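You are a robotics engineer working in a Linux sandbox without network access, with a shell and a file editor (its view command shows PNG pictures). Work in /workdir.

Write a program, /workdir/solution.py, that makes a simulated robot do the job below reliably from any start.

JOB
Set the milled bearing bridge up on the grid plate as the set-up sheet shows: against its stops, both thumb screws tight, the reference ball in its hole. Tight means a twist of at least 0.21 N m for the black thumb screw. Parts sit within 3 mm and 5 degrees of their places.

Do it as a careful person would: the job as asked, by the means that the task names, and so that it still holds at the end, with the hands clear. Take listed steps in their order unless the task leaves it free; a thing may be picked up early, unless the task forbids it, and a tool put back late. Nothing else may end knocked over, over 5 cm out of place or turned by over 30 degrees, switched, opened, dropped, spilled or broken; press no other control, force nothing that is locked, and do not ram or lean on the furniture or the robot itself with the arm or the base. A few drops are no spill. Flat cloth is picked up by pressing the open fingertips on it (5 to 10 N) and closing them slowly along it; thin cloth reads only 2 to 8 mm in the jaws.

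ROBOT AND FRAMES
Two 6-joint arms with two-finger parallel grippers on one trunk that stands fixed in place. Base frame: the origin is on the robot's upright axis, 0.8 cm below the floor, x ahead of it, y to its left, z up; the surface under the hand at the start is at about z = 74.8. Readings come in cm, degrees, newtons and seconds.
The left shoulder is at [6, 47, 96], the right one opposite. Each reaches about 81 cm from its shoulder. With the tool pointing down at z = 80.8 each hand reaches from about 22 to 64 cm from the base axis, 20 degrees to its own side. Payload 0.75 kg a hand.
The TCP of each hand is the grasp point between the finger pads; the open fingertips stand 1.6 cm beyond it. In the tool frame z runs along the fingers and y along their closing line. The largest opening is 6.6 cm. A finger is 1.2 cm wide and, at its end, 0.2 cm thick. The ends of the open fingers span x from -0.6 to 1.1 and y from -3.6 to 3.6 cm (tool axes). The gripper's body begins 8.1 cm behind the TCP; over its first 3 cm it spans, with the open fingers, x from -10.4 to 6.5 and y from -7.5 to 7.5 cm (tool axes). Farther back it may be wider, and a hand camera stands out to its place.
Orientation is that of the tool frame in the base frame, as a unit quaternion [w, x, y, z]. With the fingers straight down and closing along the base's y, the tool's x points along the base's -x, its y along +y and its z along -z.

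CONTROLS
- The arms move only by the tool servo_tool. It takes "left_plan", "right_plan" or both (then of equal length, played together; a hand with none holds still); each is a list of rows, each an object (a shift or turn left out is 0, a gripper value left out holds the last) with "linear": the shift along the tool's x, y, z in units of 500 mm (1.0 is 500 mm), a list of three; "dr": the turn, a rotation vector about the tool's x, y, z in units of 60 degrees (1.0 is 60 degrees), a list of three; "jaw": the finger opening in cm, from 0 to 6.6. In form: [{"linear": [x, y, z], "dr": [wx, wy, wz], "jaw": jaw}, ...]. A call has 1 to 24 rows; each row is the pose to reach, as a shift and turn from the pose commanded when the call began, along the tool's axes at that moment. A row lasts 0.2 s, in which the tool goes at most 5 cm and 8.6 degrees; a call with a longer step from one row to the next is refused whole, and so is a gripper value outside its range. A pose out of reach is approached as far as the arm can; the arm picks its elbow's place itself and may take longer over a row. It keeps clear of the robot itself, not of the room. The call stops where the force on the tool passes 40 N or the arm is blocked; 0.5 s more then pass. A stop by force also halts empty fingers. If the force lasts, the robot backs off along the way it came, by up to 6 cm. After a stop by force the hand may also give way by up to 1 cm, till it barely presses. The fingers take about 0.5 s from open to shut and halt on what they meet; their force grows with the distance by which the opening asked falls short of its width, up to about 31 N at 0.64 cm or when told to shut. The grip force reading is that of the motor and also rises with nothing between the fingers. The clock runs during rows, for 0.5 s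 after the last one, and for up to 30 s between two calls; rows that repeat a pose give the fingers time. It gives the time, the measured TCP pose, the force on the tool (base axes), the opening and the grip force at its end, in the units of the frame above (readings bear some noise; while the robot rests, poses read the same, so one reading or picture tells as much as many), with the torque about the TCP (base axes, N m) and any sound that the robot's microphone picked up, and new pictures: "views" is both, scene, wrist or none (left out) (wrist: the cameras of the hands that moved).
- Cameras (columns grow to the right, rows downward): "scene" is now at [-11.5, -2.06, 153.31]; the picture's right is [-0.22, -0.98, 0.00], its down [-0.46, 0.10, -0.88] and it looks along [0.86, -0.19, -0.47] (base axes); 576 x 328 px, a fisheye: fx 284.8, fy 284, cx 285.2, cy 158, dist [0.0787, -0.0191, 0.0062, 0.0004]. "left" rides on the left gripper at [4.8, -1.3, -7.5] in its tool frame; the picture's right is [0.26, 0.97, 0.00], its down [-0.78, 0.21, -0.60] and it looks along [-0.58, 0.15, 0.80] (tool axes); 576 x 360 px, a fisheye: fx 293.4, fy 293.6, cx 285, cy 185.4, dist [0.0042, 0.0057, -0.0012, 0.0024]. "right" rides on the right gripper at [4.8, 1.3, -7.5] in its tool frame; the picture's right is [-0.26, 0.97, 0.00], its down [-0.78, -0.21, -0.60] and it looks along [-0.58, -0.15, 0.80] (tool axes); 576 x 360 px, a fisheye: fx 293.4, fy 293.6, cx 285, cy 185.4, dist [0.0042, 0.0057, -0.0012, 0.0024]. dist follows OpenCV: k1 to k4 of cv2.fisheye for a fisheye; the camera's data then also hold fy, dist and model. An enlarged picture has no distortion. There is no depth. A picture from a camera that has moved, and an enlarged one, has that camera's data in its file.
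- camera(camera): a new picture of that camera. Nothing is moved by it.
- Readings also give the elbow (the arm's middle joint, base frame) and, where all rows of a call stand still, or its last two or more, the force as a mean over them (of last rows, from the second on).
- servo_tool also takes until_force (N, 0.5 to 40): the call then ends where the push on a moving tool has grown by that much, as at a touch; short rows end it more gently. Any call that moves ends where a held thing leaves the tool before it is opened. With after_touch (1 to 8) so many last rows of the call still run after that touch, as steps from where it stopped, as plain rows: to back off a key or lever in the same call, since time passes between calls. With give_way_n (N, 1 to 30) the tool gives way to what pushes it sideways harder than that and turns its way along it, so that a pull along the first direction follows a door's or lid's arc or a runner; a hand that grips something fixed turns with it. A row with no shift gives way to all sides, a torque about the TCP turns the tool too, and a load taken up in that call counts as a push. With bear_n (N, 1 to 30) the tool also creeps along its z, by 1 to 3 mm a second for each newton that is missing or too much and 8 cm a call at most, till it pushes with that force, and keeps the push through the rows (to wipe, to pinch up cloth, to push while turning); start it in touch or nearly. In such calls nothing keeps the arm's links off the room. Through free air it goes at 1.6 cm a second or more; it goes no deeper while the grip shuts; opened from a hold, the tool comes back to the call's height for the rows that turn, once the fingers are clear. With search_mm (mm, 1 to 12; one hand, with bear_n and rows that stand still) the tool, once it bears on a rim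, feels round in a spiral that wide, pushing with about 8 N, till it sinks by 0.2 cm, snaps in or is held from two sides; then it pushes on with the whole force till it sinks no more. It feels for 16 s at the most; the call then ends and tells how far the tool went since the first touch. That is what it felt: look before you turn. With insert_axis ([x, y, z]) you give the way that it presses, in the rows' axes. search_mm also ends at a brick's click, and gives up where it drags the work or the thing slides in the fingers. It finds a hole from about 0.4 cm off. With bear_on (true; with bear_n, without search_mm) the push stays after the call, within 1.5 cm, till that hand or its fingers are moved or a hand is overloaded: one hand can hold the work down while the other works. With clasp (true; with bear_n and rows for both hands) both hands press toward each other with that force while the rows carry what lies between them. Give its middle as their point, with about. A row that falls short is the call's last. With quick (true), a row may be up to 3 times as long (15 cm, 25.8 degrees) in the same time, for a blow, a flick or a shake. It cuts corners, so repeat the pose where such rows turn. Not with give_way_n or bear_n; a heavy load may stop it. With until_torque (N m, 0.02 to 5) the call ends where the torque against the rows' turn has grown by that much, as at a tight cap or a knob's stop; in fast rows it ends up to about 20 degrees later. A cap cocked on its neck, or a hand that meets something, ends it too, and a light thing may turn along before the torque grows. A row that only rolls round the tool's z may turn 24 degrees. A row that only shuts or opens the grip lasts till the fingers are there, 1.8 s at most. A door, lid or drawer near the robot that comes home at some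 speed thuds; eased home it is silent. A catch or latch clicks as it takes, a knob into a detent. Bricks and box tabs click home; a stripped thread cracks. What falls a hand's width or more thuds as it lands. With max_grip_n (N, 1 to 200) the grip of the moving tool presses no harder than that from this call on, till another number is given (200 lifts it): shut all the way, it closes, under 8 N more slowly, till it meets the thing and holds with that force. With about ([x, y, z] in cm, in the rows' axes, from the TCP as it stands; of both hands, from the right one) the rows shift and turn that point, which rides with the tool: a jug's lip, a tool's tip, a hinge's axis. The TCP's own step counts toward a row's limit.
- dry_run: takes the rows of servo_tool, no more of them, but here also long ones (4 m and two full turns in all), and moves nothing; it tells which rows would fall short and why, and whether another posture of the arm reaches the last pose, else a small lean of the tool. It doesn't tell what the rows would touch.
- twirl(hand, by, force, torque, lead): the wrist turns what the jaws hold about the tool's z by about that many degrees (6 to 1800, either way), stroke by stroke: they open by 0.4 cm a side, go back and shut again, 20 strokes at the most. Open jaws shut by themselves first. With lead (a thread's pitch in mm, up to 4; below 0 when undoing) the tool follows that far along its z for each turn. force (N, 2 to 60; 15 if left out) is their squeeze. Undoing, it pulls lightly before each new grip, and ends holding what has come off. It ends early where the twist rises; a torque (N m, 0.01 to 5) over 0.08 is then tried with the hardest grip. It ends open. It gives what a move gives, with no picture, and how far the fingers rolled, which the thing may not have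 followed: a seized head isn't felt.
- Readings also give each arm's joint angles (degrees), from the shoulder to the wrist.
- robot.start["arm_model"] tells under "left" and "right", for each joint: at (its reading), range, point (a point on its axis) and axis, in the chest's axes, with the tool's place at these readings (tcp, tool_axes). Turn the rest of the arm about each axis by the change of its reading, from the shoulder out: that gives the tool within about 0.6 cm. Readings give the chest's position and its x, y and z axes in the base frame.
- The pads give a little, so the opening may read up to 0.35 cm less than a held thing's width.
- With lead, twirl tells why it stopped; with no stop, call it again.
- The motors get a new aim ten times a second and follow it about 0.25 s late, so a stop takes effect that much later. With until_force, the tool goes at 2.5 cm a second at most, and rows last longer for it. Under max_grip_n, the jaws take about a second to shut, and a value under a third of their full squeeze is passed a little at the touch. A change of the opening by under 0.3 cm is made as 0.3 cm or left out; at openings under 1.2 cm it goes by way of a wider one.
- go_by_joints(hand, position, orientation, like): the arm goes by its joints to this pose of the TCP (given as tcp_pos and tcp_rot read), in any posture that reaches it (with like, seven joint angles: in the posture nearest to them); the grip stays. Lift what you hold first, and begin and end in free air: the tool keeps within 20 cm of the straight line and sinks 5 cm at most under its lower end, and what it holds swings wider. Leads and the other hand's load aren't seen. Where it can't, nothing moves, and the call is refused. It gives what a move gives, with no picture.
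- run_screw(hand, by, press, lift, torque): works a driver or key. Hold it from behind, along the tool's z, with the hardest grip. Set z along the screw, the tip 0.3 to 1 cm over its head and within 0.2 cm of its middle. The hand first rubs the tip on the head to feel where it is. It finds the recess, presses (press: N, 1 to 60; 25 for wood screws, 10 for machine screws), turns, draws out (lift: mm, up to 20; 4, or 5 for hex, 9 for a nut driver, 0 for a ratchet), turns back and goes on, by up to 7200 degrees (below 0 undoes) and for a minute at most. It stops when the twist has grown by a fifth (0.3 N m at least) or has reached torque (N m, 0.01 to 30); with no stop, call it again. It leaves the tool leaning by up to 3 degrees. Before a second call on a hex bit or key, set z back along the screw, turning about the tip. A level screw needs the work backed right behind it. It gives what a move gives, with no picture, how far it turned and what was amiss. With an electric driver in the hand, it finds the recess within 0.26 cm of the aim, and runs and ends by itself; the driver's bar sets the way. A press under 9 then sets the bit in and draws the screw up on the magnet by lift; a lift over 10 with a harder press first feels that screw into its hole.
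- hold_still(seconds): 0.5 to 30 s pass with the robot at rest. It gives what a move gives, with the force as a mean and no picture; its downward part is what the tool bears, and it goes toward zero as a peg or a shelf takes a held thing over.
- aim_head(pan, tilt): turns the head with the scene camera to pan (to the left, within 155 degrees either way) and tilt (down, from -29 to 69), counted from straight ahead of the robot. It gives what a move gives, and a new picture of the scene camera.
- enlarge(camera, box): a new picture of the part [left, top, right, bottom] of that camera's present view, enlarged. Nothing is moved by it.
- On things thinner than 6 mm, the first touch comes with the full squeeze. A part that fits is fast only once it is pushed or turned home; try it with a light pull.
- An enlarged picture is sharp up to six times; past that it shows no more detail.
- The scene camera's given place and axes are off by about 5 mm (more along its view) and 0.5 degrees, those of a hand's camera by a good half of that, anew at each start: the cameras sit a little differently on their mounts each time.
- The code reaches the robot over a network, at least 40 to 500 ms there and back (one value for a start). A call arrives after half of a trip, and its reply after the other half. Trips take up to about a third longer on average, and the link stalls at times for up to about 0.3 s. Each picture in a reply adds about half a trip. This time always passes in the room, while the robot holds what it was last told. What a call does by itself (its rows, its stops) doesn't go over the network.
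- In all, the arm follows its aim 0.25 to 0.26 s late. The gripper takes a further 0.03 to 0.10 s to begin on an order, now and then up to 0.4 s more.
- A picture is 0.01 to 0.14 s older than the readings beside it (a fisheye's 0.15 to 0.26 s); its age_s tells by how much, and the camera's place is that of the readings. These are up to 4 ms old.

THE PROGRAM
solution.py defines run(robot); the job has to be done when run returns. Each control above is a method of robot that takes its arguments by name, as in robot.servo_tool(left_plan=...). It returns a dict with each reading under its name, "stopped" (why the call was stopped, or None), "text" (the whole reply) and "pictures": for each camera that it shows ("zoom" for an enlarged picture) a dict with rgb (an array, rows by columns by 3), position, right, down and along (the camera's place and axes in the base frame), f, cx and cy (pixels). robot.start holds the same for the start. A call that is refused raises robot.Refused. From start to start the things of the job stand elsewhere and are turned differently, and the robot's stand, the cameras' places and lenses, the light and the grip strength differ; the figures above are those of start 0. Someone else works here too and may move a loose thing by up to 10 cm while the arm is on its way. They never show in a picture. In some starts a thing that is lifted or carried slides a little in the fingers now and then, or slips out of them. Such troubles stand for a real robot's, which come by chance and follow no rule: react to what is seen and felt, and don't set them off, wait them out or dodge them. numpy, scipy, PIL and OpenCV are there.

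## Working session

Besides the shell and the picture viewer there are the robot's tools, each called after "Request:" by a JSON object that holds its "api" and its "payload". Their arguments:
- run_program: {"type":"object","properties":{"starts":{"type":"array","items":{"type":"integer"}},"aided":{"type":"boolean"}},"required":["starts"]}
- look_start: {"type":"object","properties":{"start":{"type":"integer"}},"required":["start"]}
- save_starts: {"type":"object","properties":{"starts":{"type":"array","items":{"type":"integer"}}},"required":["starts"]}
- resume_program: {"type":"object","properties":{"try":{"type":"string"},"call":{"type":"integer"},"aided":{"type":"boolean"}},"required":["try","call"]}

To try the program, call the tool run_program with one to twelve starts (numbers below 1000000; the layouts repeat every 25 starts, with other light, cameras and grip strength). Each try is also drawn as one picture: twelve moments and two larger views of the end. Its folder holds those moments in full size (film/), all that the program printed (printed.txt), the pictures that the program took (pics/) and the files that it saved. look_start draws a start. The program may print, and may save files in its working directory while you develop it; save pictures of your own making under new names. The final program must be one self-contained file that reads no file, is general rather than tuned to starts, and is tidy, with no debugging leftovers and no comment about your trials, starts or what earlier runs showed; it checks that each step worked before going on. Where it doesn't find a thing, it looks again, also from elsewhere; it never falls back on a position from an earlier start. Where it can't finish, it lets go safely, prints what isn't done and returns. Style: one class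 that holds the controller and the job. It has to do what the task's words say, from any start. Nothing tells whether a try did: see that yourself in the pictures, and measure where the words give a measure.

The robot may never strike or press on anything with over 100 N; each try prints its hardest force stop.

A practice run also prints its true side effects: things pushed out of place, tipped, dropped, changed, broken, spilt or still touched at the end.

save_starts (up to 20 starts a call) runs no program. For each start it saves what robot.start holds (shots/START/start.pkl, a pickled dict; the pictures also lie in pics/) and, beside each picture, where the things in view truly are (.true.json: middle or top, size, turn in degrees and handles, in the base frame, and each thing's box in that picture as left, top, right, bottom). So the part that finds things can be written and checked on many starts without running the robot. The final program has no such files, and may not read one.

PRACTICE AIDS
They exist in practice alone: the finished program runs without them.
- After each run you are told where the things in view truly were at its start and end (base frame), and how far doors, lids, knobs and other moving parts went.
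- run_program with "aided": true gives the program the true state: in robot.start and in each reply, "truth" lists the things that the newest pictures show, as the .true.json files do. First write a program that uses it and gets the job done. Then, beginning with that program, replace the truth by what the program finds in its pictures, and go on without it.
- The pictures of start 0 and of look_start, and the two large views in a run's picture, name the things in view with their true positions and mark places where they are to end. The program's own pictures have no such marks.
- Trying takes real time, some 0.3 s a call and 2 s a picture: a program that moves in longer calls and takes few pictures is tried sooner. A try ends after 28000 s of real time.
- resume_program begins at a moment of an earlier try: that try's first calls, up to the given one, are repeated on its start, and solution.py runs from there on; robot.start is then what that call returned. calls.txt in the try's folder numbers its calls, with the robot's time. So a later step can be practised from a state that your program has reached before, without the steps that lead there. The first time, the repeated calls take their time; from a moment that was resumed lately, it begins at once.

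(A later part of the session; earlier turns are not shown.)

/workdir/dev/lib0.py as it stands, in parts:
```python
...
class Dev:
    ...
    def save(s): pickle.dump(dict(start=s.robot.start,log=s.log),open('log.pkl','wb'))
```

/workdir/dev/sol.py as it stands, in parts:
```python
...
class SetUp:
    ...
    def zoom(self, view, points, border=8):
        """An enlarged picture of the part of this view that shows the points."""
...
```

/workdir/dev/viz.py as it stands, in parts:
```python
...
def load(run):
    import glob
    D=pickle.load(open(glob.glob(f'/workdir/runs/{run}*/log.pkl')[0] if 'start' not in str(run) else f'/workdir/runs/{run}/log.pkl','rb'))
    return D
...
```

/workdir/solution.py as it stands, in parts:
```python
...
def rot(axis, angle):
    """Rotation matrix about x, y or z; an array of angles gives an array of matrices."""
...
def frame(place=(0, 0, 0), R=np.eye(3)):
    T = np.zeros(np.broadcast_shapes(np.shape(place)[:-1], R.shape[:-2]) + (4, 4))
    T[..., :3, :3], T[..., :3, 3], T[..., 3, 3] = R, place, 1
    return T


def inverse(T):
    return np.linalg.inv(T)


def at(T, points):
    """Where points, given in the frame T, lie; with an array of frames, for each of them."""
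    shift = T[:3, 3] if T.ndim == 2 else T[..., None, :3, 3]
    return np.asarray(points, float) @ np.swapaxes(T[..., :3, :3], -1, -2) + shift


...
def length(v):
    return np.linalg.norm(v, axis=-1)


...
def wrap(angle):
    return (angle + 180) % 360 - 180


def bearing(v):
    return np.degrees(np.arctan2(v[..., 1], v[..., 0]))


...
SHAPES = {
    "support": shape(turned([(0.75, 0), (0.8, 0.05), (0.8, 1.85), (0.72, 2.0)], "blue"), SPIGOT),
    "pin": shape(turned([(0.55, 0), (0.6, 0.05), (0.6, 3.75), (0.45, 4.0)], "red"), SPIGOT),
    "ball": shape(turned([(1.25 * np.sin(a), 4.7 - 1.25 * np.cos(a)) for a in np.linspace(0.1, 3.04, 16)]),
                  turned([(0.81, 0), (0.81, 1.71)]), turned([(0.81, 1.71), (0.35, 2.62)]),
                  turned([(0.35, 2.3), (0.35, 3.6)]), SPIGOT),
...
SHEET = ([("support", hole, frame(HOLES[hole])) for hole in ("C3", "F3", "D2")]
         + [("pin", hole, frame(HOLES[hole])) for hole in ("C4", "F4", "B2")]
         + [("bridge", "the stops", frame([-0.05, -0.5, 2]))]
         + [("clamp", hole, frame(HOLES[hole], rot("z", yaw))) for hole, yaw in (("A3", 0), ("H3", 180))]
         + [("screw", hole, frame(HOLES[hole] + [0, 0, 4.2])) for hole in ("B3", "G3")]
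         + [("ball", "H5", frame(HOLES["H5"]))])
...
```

```bash
cd /workdir && grep -n -A16 "^SHEET" dev/src/*.py | cut -c1-200; grep -n "TWIST" dev/src/4*.py dev/src/0*.py dev/src/2*.py | head -3; cat > /tmp/chk.py <<'E'
import sys; sys.path.insert(0,'/workdir')
from solution import *
# per start: start places (7 rack parts, 2 clamps, 2 screws), ball z at the start; end list
D={
246:([(47.8,35.0),(48.8,30.9),(49.7,26.8),(52.5,36.1),(53.4,32.0),(54.4,27.9),(55.3,23.8),(64.3,-20.1),(69.6,-18.9),(66.9,-31.2),(72.1,-30.0)],78.1,[('support',55.5,3.6,76.4),('pin',54.1,9.5,77.4),('ball',66.9,-6.1,78.3),('bridge',58.2,2.8,79.5,-77),('clamp',57.0,10.9,77.5,-75),('clamp',60.5,-5.2,77.5,105),('screw',57.0,10.1,78.9),('screw',60.4,-4.5,78.9)]),
247:([(48.2,33.5),(48.9,29.3),(49.6,25.2),(52.9,34.3),(53.6,30.1),(54.4,26.0),(55.1,21.9),(61.8,-22.5),(67.1,-21.6),(63.7,-33.7),(69.0,-32.7)],77.9,[('support',54.2,1.7,76.2),('pin',53.1,7.7,77.2),('ball',65.1,-8.5,78.1),('bridge',56.9,0.8,79.3,-80),('clamp',58.7,-7.4,77.2,102),('clamp',55.9,8.8,77.2,-81),('screw',56.1,8.1,78.6),('screw',58.7,-6.6,78.6)]),
248:([(54.7,25.6),(54.7,21.4),(54.8,17.2),(59.5,25.6),(59.5,21.4),(59.6,17.2),(59.6,13.0),(58.6,-31.8),(64.0,-31.8),(58.7,-43.2),(64.1,-43.2)],78.1,[('support',55.2,-6.7,76.4),('pin',55.2,-0.7,77.3),('ball',64.3,-18.7,78.3),('bridge',57.9,-8.2,79.5,-90),('clamp',58.2,0.1,77.4,-90),('clamp',58.3,-16.4,77.4,89),('screw',58.3,-15.7,78.8),('screw',58.2,-0.7,78.8)]),
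249:([(48.8,31.3),(49.4,27.2),(50.1,23.0),(53.6,32.0),(54.2,27.9),(54.8,23.7),(55.4,19.6),(61.0,-24.9),(66.3,-24.1),(62.7,-36.2),(68.0,-35.4)],77.5,[('support',54.0,-0.5,75.7),('pin',53.1,5.4,76.7),('pin',59.5,3.3,76.7),('ball',64.7,-11.1,77.7),('bridge',56.8,-1.5,78.9,-81),('clamp',56.0,6.6,76.8,-81),('clamp',58.3,-9.7,76.8,100),('screw',58.3,-9.0,78.2),('screw',56.1,5.8,78.2)]),
250:([(49.9,17.1),(51.0,13.0),(52.0,8.9),(54.6,18.3),(55.6,14.2),(56.7,10.1),(57.7,6.1),(67.9,-37.6),(73.1,-36.3),(70.7,-48.6),(75.9,-47.3)],78.5,[('support',58.4,-14.1,76.7),('pin',56.9,-8.2,77.7),('support',60.6,-10.4,76.7),('pin',63.6,-9.6,77.7),('pin',65.8,-18.4,77.7),('ball',70.1,-23.5,78.7),('bridge',61.3,-14.7,79.8,-75),('clamp',59.6,-6.8,77.8,-76),('clamp',63.7,-22.8,77.8,107),('screw',59.8,-7.5,79.2),('screw',63.5,-22.1,79.2)]),
251:([(49.4,30.0),(49.9,25.8),(50.4,21.6),(54.2,30.6),(54.7,26.4),(55.2,22.2),(55.7,18.1),(60.3,-26.6),(65.6,-25.9),(61.7,-37.8),(67.1,-37.2)],78.7,[('support',53.8,-2.1,76.9),('pin',53.1,3.9,77.9),('pin',59.5,1.7,77.9),('ball',64.3,-12.8,78.9),('bridge',56.6,-3.1,80.1,-82),('clamp',56.0,5.0,78.0,-81),('clamp',58.0,-11.3,78.0,100),('screw',57.9,-10.6,79.4),('screw',56.1,4.3,79.4)]),
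252:([(49.4,29.2),(50.0,25.1),(50.5,20.9),(54.2,29.8),(54.7,25.7),(55.3,21.5),(55.9,17.4),(60.7,-27.2),(66.0,-26.5),(62.2,-38.5),(67.5,-37.8)],77.8,[('support',54.1,-2.7,76.1),('pin',53.3,3.2,77.1),('pin',59.7,1.0,77.1),('ball',64.6,-13.5,78.0),('bridge',56.7,-3.8,79.2,-82),('clamp',56.2,4.3,77.1,-82),('clamp',58.4,-12.0,77.1,96),('screw',58.3,-11.3,78.5),('screw',56.3,3.6,78.5)]),
253:([(46.1,35.6),(47.1,31.5),(48.1,27.4),(50.8,36.7),(51.8,32.6),(52.7,28.5),(53.7,24.5),(63.0,-19.4),(68.2,-18.2),(65.6,-30.5),(70.8,-29.2)],77.7,[('support',53.9,4.3,76.0),('pin',52.6,10.1,77.0),('ball',65.5,-5.3,77.9),('bridge',56.8,3.5,79.1,-76),('clamp',55.4,11.5,77.1,-74),('clamp',59.0,-4.5,77.1,105),('screw',55.5,10.8,78.5),('screw',59.0,-3.8,78.5)]),
254:([(51.4,31.0),(52.0,26.8),(52.5,22.7),(56.2,31.6),(56.7,27.5),(57.3,23.3),(57.8,19.1),(62.6,-25.5),(67.9,-24.8),(64.0,-36.7),(69.4,-36.0)],79.2,[('support',56.0,-1.0,77.4),('pin',55.2,5.1,78.5),('ball',66.5,-11.7,79.4),('bridge',58.7,-2.1,80.6,-84),('clamp',58.0,6.1,78.5,-84),('clamp',60.2,-10.2,78.5,100),('screw',60.2,-9.5,79.9),('screw',58.2,5.4,79.9)]),
255:([(49.8,31.2),(50.5,27.0),(51.2,22.9),(54.5,32.0),(55.2,27.8),(55.9,23.7),(56.6,19.6),(63.0,-24.9),(68.4,-24.0),(64.9,-36.0),(70.2,-35.1)],78.1,[('pin',54.6,5.3,77.3),('pin',61.0,3.4,77.3),('ball',66.5,-10.9,78.3),('bridge',58.2,-1.6,79.5,-80),('clamp',57.4,6.5,77.4,-80),('clamp',60.1,-9.7,77.4,101),('screw',60.0,-9.0,78.8),('screw',57.5,5.8,78.8)]),
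}
A=np.array([(-21.3,1.35),(23.6,.28),(23.6,5.7),(35,.28),(35,5.7)])@[1,1j]
for n,(S,z,E) in D.items():
    B=np.array(S[6:])@[1,1j]; r=((B-B.mean())*np.conj(A-A.mean())).sum(); r/=abs(r); o=B.mean()-r*A.mean()
    P=frame([o.real,o.imag,z+3.5-5.65],rot('z',np.degrees(np.angle(r)))); out=[]
    for k,*v in E:
        c=at(inverse(P),v[:3]); w,g=min(((w,g) for kk,w,g in SHEET if kk==k),key=lambda e:length(at(e[1],SHAPES[k].middle)-c))
        d=c-at(g,SHAPES[k].middle)
        out.append('%s %.1f/%+.1f%s'%(k[:3]+'@'+w[-2:],10*length(d[:2]),10*d[2],'' if len(v)<4 else ' %+.0fdeg'%wrap(v[3]-bearing((P@g)[:3,0]))))
    print(n,' | '.join(out))
E
python3 /tmp/chk.py; python3 -c "
from PIL import Image, ImageDraw
W=Image.new('RGB',(5*400,2*300))
for i,n in enumerate(range(246,256)):
    im=Image.open('runs/072_start%d/film.png'%n).crop((0,600,640,1000)).resize((400,250)); ImageDraw.Draw(im).text((3,3),str(n),fill=(255,255,255)); W.paste(im,((i%5)*400,(i//5)*300))
W.save('/tmp/ends.png')
import glob
W=Image.new('RGB',(5*384,4*300))
for i,n in enumerate(range(246,256)):
    fs=sorted(glob.glob('runs/072_start%d/pics/*.png'%n),key=lambda f:int(f.split('/')[-1].split('_')[0]))
    h=[f for f in fs if 'zoom' not in f][-1]
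    for j,f in enumerate((h,fs[-1])):
        im=Image.open(f); im.thumbnail((384,300)); ImageDraw.Draw(im).text((3,3),str(n),fill=(255,0,0)); W.paste(im,((i%5)*384,((i//5)*2+j)*300))
W.save('/tmp/ends2.png')
"
```

```text
dev/src/45_grips.py:5:SHEET = ([("support", hole, frame(HOLES[hole])) for hole in ("C3", "F3", "D2")]
dev/src/45_grips.py-6-         + [("pin", hole, frame(HOLES[hole])) for hole in ("C4", "F4", "B2")]
dev/src/45_grips.py-7-         + [("bridge", "the stops", frame([-0.05, -0.5, 2]))]
dev/src/45_grips.py-8-         + [("clamp", hole, frame(HOLES[hole], rot("z", yaw))) for hole, yaw in (("A3", 0), ("H3", 180))]
dev/src/45_grips.py-9-         + [("screw", hole, frame(HOLES[hole] + [0, 0, 4.2])) for hole in ("B3", "G3")]
dev/src/45_grips.py-10-         + [("ball", "H5", frame(HOLES["H5"]))])
dev/src/45_grips.py-11-PITCH, THREAD = 0.125, 0.5          # the thumb screws' pitch, and how far they go in by turning
dev/src/45_grips.py-12-TWIST = 0.22                        # N m that a tight thumb screw has to withstand
dev/src/45_grips.py-13-BRIDGE_WEIGHT = 1.6                 # N
dev/src/45_grips.py-14-RACKED = ("support", "pin", "ball")
dev/src/45_grips.py-15-
dev/src/45_grips.py-16-# Where a part is held: the point, the hand's heading, how far the fingertips pass the point, and the width there.
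dev/src/45_grips.py-17-HOLDS = {"support": [((0, 0, 1.45), 0, 0.9, 1.6)],
dev/src/45_grips.py-18-         "pin": [((0, 0, 2.9), 0, 1.3, 1.2)],
dev/src/45_grips.py-19-         "ball": [((0, 0, 4.7), 0, 1.4, 2.4)],
dev/src/45_grips.py-20-         "screw": [((0, 0, 1.6), 0, 0.9, 2.8)],
dev/src/45_grips.py-21-         "bridge": [((2.07, 0, 2.6), heading, 1.0, 4.4) for heading in range(0, 360, 10)],
dev/src/45_grips.py:12:TWIST = 0.22                        # N m that a tight thumb screw has to withstand
246 sup@D2 0.2/+0.0 | pin@B2 0.6/+0.0 | bal@H5 0.5/-0.7 | bri@ps 0.7/-0.6 +0deg | cla@A3 1.2/+0.0 +2deg | cla@H3 1.0/+0.0 +2deg | scr@B3 0.7/+0.3 | scr@G3 0.3/+0.3
247 sup@D2 0.2/+0.0 | pin@B2 1.4/+0.0 | bal@H5 1.0/-0.7 | bri@ps 1.2/-0.7 +0deg | cla@H3 1.4/-1.0 +2deg | cla@A3 1.2/-1.0 -1deg | scr@B3 0.4/-0.8 | scr@G3 0.7/-0.8
248 sup@D2 0.9/+0.0 | pin@B2 0.8/-1.0 | bal@H5 0.2/-0.7 | bri@ps 1.1/-0.6 -0deg | cla@A3 1.0/-1.0 -0deg | cla@H3 0.8/-1.0 -1deg | scr@G3 0.3/-0.7 | scr@B3 0.7/-0.7
249 sup@D2 0.9/-1.0 | pin@B2 0.6/-1.0 | pin@C4 0.3/-1.0 | bal@H5 0.2/-0.7 | bri@ps 1.8/-0.6 +0deg | cla@A3 0.7/-1.0 +0deg | cla@H3 1.5/-1.0 +1deg | scr@G3 0.5/-0.7 | scr@B3 0.1/-0.7
250 sup@D2 0.3/-1.0 | pin@B2 1.2/-1.0 | sup@C3 0.7/-1.0 | pin@C4 1.7/-1.0 | pin@F4 0.8/-1.0 | bal@H5 0.3/-0.7 | bri@ps 2.3/-1.6 +1deg | cla@A3 0.6/-1.0 -0deg | cla@H3 0.6/-1.0 +3deg | scr@B3 0.7/-0.7 | scr@G3 0.7/-0.7
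251 sup@D2 0.7/-1.0 | pin@B2 0.3/-1.0 | pin@C4 0.7/-1.0 | bal@H5 0.5/-0.7 | bri@ps 1.2/-0.7 +1deg | cla@A3 0.1/-1.0 +2deg | cla@H3 1.0/-1.0 +3deg | scr@G3 0.8/-0.7 | scr@B3 0.5/-0.7
252 sup@D2 0.8/+0.0 | pin@B2 0.7/+0.0 | pin@C4 0.1/+0.0 | bal@H5 0.4/-0.7 | bri@ps 1.4/-0.6 +1deg | cla@A3 0.6/-1.0 +1deg | cla@H3 0.3/-1.0 -1deg | scr@G3 0.1/-0.7 | scr@B3 0.5/-0.7
253 sup@D2 1.1/+0.0 | pin@B2 0.2/+0.0 | bal@H5 0.5/-0.7 | bri@ps 0.8/-0.7 +1deg | cla@A3 0.4/-0.0 +3deg | cla@H3 1.6/-0.0 +2deg | scr@B3 0.4/+0.3 | scr@G3 0.1/+0.3
254 sup@D2 0.4/-1.0 | pin@B2 1.7/+0.0 | bal@H5 0.5/-0.7 | bri@ps 0.2/-0.7 -1deg | cla@A3 1.5/-1.0 -1deg | cla@H3 1.2/-1.0 +3deg | scr@G3 0.5/-0.7 | scr@B3 0.8/-0.7
255 pin@B2 0.1/-1.0 | pin@C4 0.8/-1.0 | bal@H5 0.7/-0.7 | bri@ps 1.2/-0.6 +0deg | cla@A3 0.5/-1.0 +0deg | cla@H3 0.9/-1.0 +1deg | scr@G3 0.5/-0.7 | scr@B3 0.6/-0.7
```

View /tmp/ends2.png

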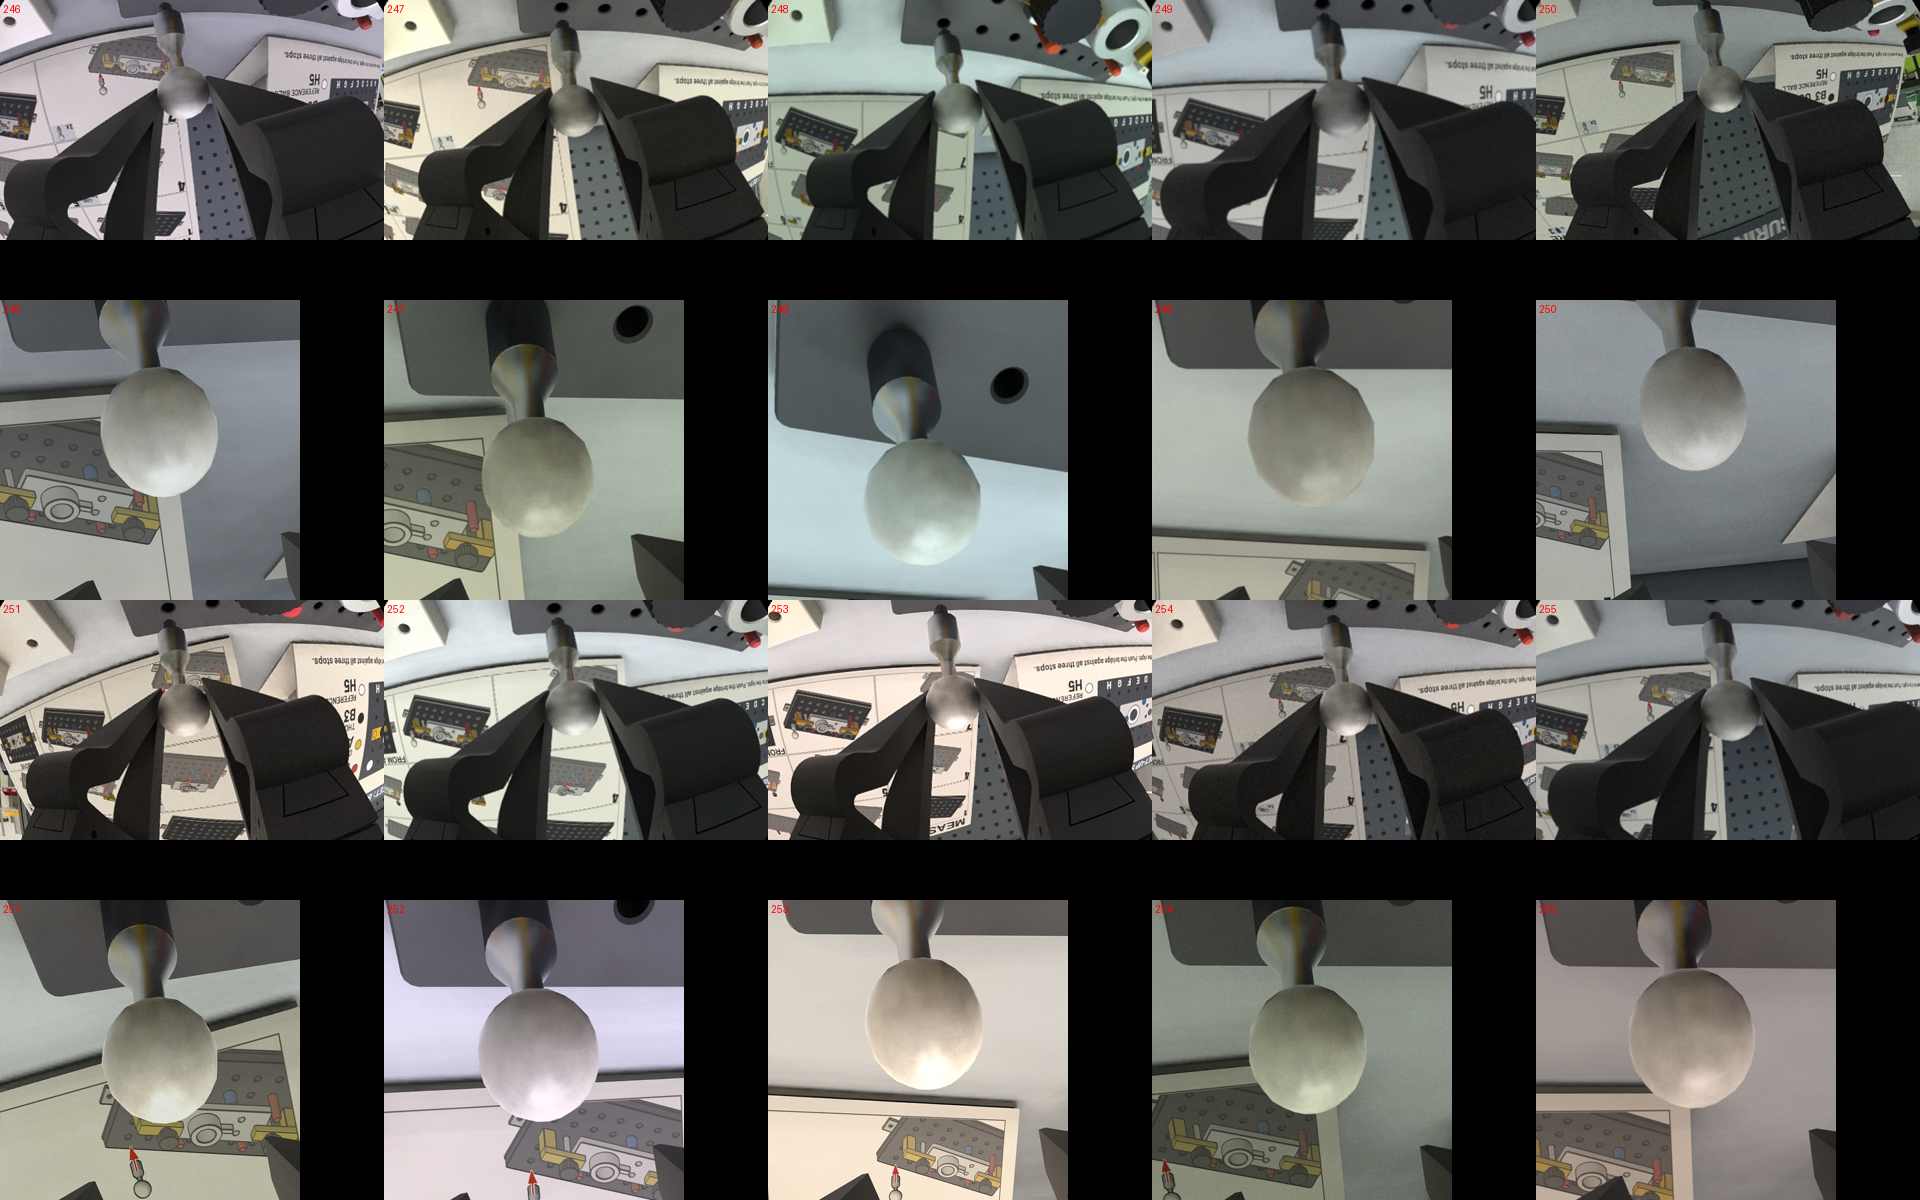

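View /workdir/runs/072_start249/film.png

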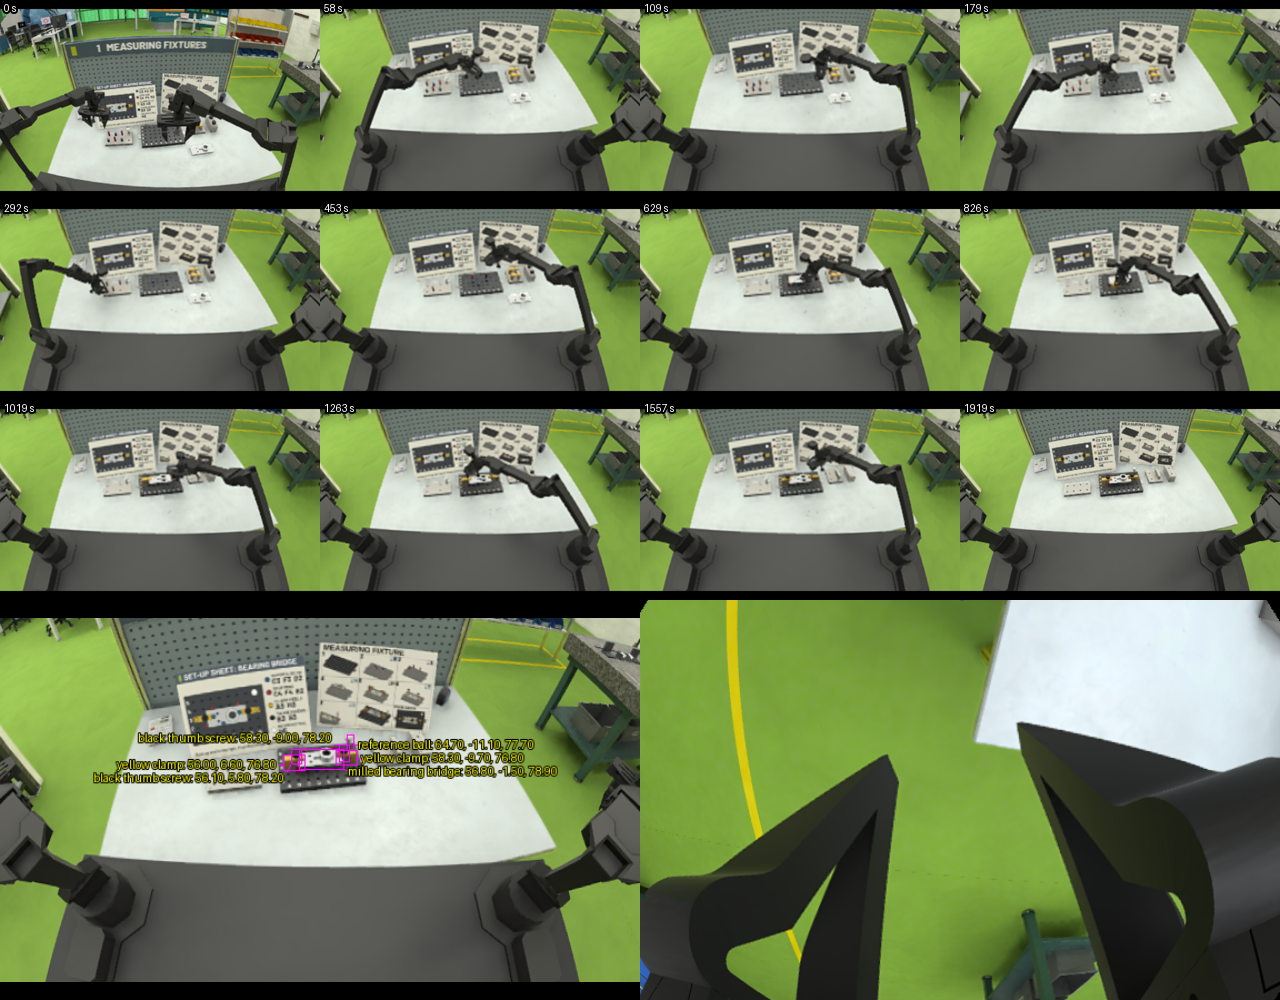

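```bash
cd /workdir && cat > /tmp/rev.py <<'E'
import glob,json,numpy as np
from PIL import Image, ImageDraw
tiles=[]
for n in range(246,256):
    fs=sorted(glob.glob('runs/072_start%d/pics/*zoom.png'%n),key=lambda f:int(f.split('/')[-1].split('_')[0]))
    head=[]
    for f in fs:
        j=json.load(open(f[:-4]+'.json')); p=[v for k,v in j.items() if 'pos' in k][0]
        head.append(p[2]>140)
    first=head.index(False); late=[f for f,h in list(zip(fs,head))[first:] if h]
    print(n,len(fs),'hand zooms',head.count(False),'later head zooms',[f.split('/')[-1][:3] for f in late])
    tiles+=[(n,f) for f in late]
c=7; W=Image.new('RGB',(c*280,((len(tiles)+c-1)//c)*280))
for i,(n,f) in enumerate(tiles):
    im=Image.open(f).resize((280,280)); ImageDraw.Draw(im).text((3,3),'%d %s'%(n,f.split('/')[-1][:3]),fill=(255,0,0)); W.paste(im,((i%c)*280,(i//c)*280))
W.save('/tmp/rev.png')
E
python3 /tmp/rev.py; sed -i "s/out.append('%s %.1f/k=='bridge' and print(n,(10*d).round(1)); out.append('%s %.1f/; s/^    print(n,' | '.*$//" /tmp/chk.py; python3 /tmp/chk.py
```

```text
246 60 hand zooms 54 later head zooms ['218']
247 59 hand zooms 54 later head zooms ['246']
248 66 hand zooms 61 later head zooms ['304']
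249 87 hand zooms 76 later head zooms ['286', '319', '345', '375', '468', '485', '505']
250 69 hand zooms 62 later head zooms ['335', '369']
251 62 hand zooms 57 later head zooms ['281']
252 66 hand zooms 60 later head zooms ['270', '299']
253 74 hand zooms 66 later head zooms ['224', '264', '301', '334']
254 63 hand zooms 57 later head zooms ['279']
255 78 hand zooms 69 later head zooms ['316', '343', '369', '397', '424']
246 [-0.6 -0.3 -0.6]
247 [-1.2 -0.  -0.7]
248 [ 0.2  1.1 -0.6]
249 [-1.3  1.2 -0.6]
250 [-1.7  1.4 -1.6]
251 [-0.9  0.8 -0.7]
252 [-0.8 -1.1 -0.6]
253 [-0.6  0.5 -0.7]
254 [-0.2 -0.1 -0.7]
255 [-0.6 -1.  -0.6]
```

View /tmp/rev.png

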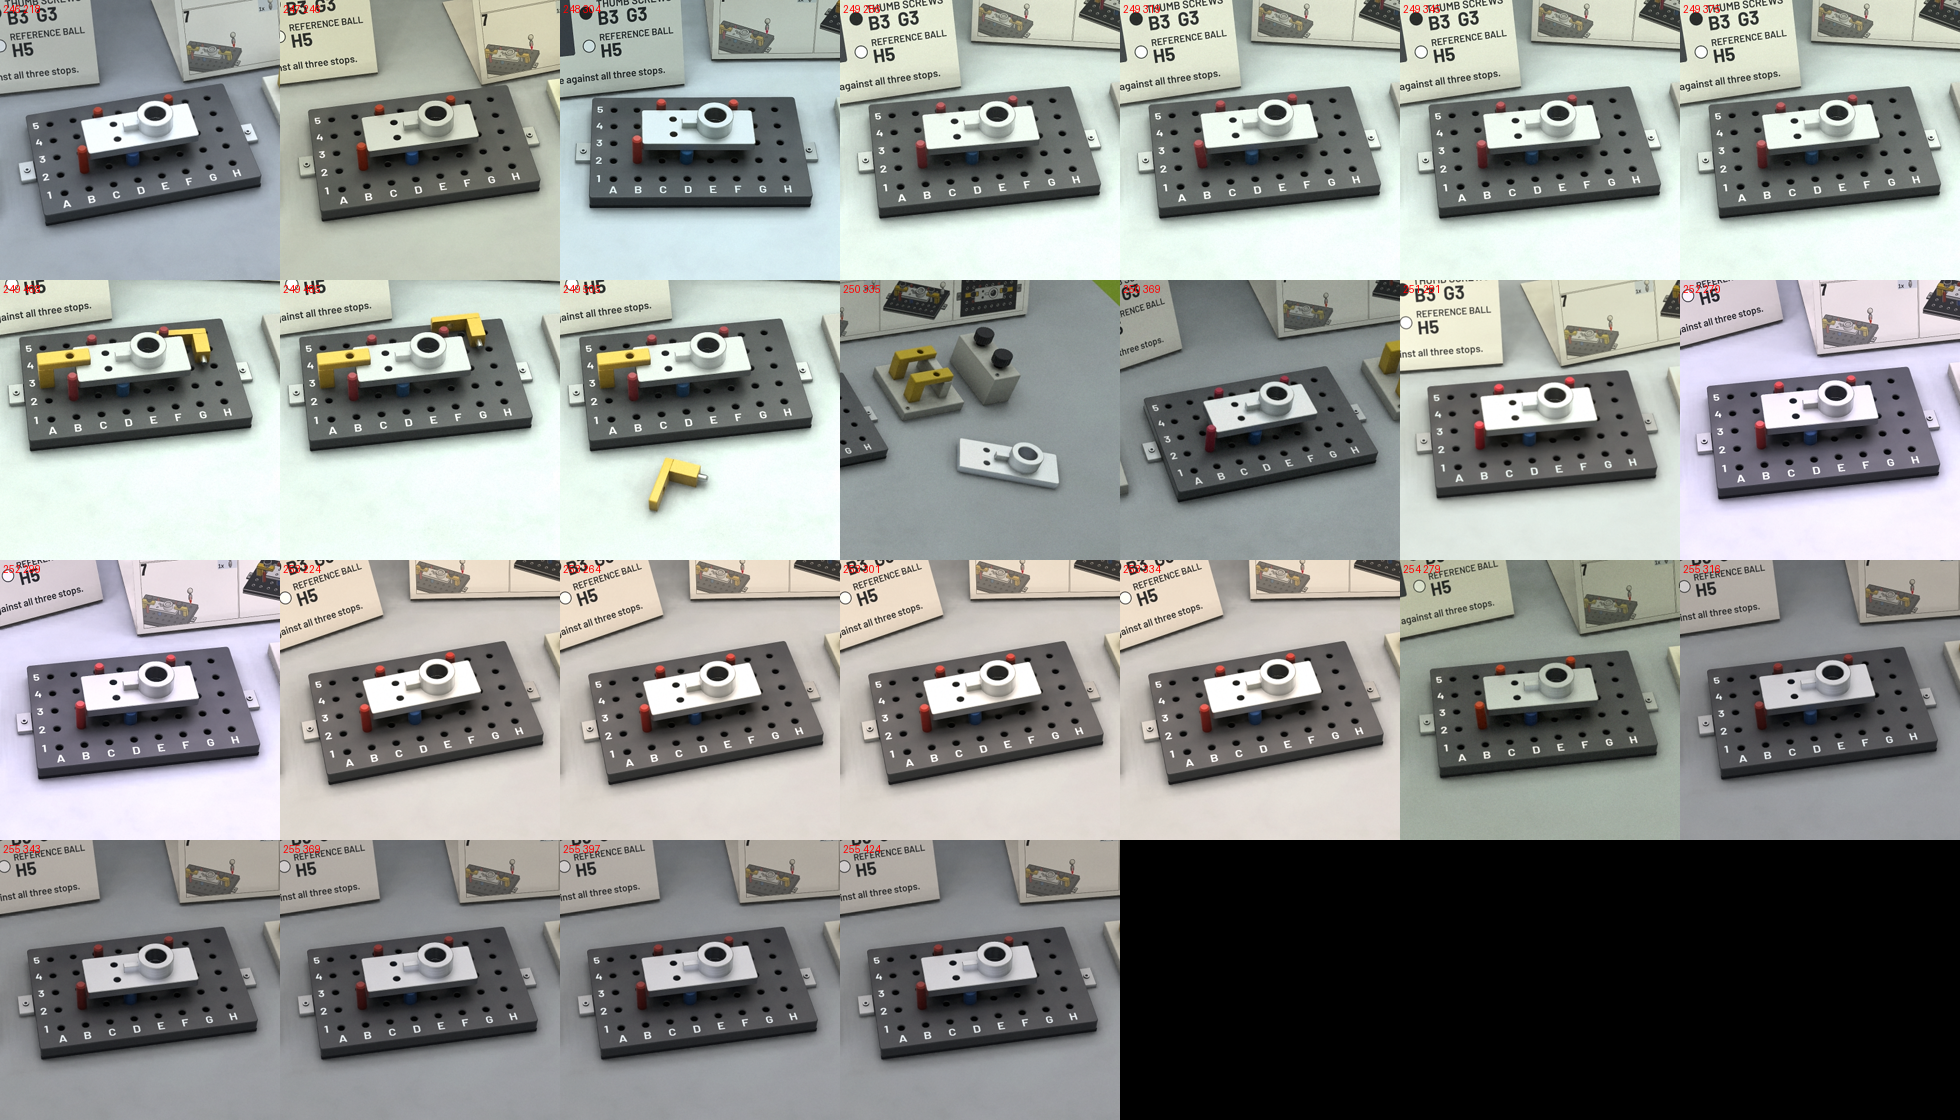

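```bash
cd /workdir && python3 -c "
import glob
from PIL import Image, ImageDraw
num=lambda f:int(f.split('/')[-1].split('_')[0])
a=[f for f in sorted(glob.glob('runs/072_start249/pics/*.png'),key=num) if 428<=num(f)<=506]
b=sorted(glob.glob('runs/072_start250/pics/*zoom.png'),key=num); b=b[1:4]+[f for f in b if 325<=num(f)<=336]
t=a+b; c=7; W=Image.new('RGB',(c*270,((len(t)+c-1)//c)*270))
for i,f in enumerate(t):
    im=Image.open(f); im.thumbnail((270,270)); ImageDraw.Draw(im).text((3,3),f[14:17]+' '+f.split('/')[-1],fill=(255,0,0)); W.paste(im,((i%c)*270,(i//c)*270))
W.save('/tmp/ep.png')"; cmp solution.py runs/072_start255/solution.py && echo same
```

```text
same
```

View /tmp/ep.png

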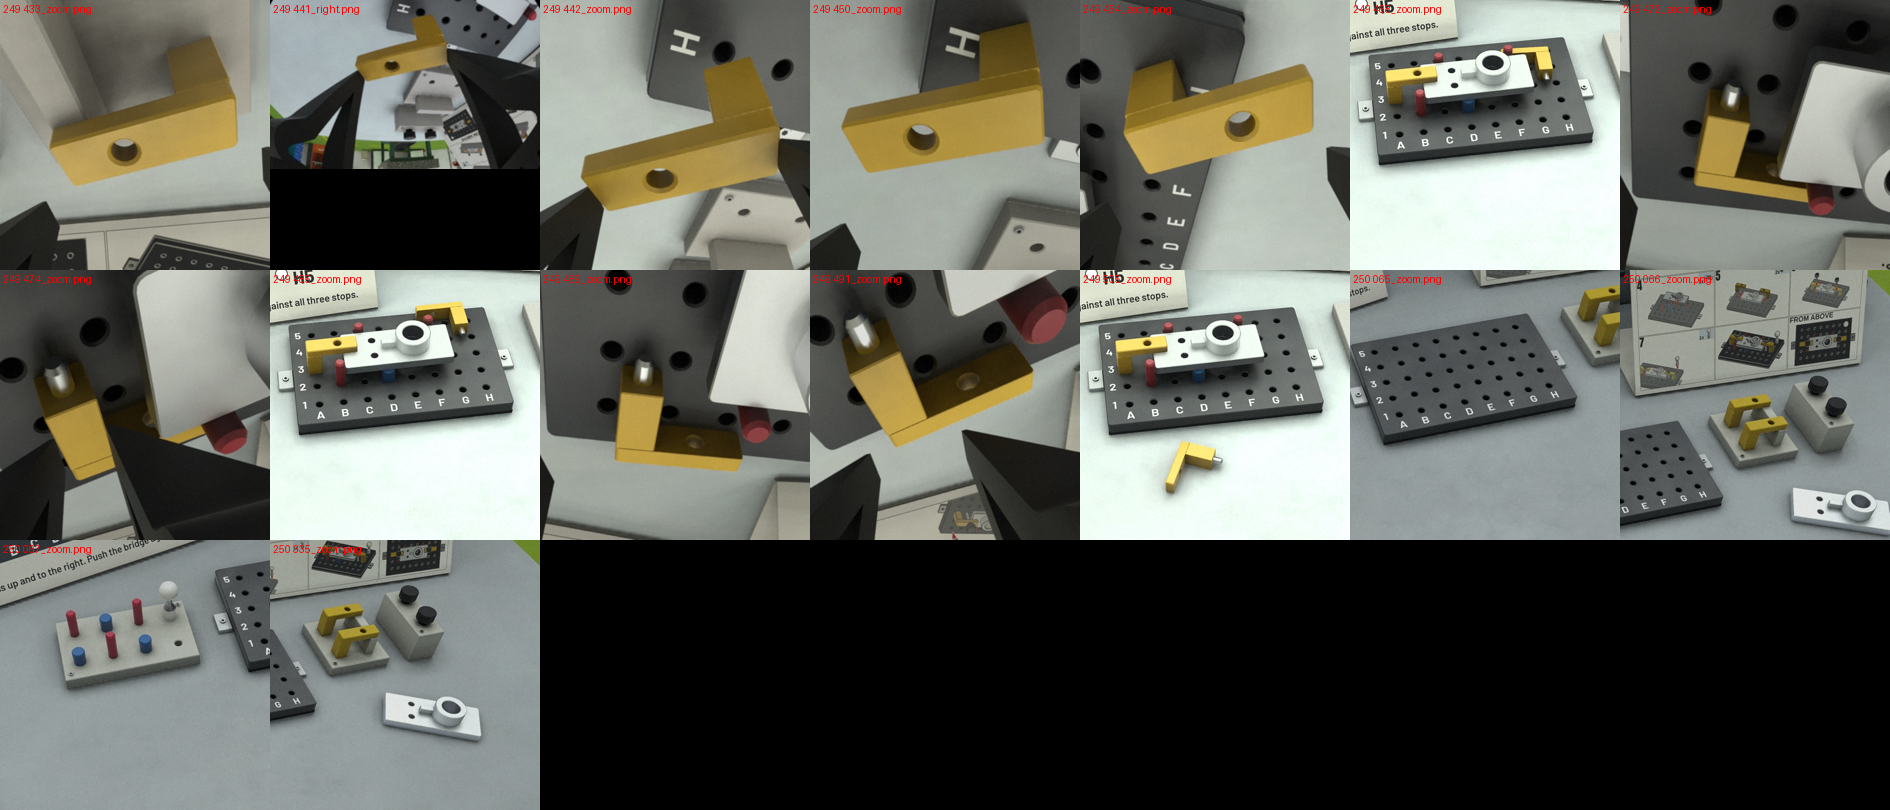

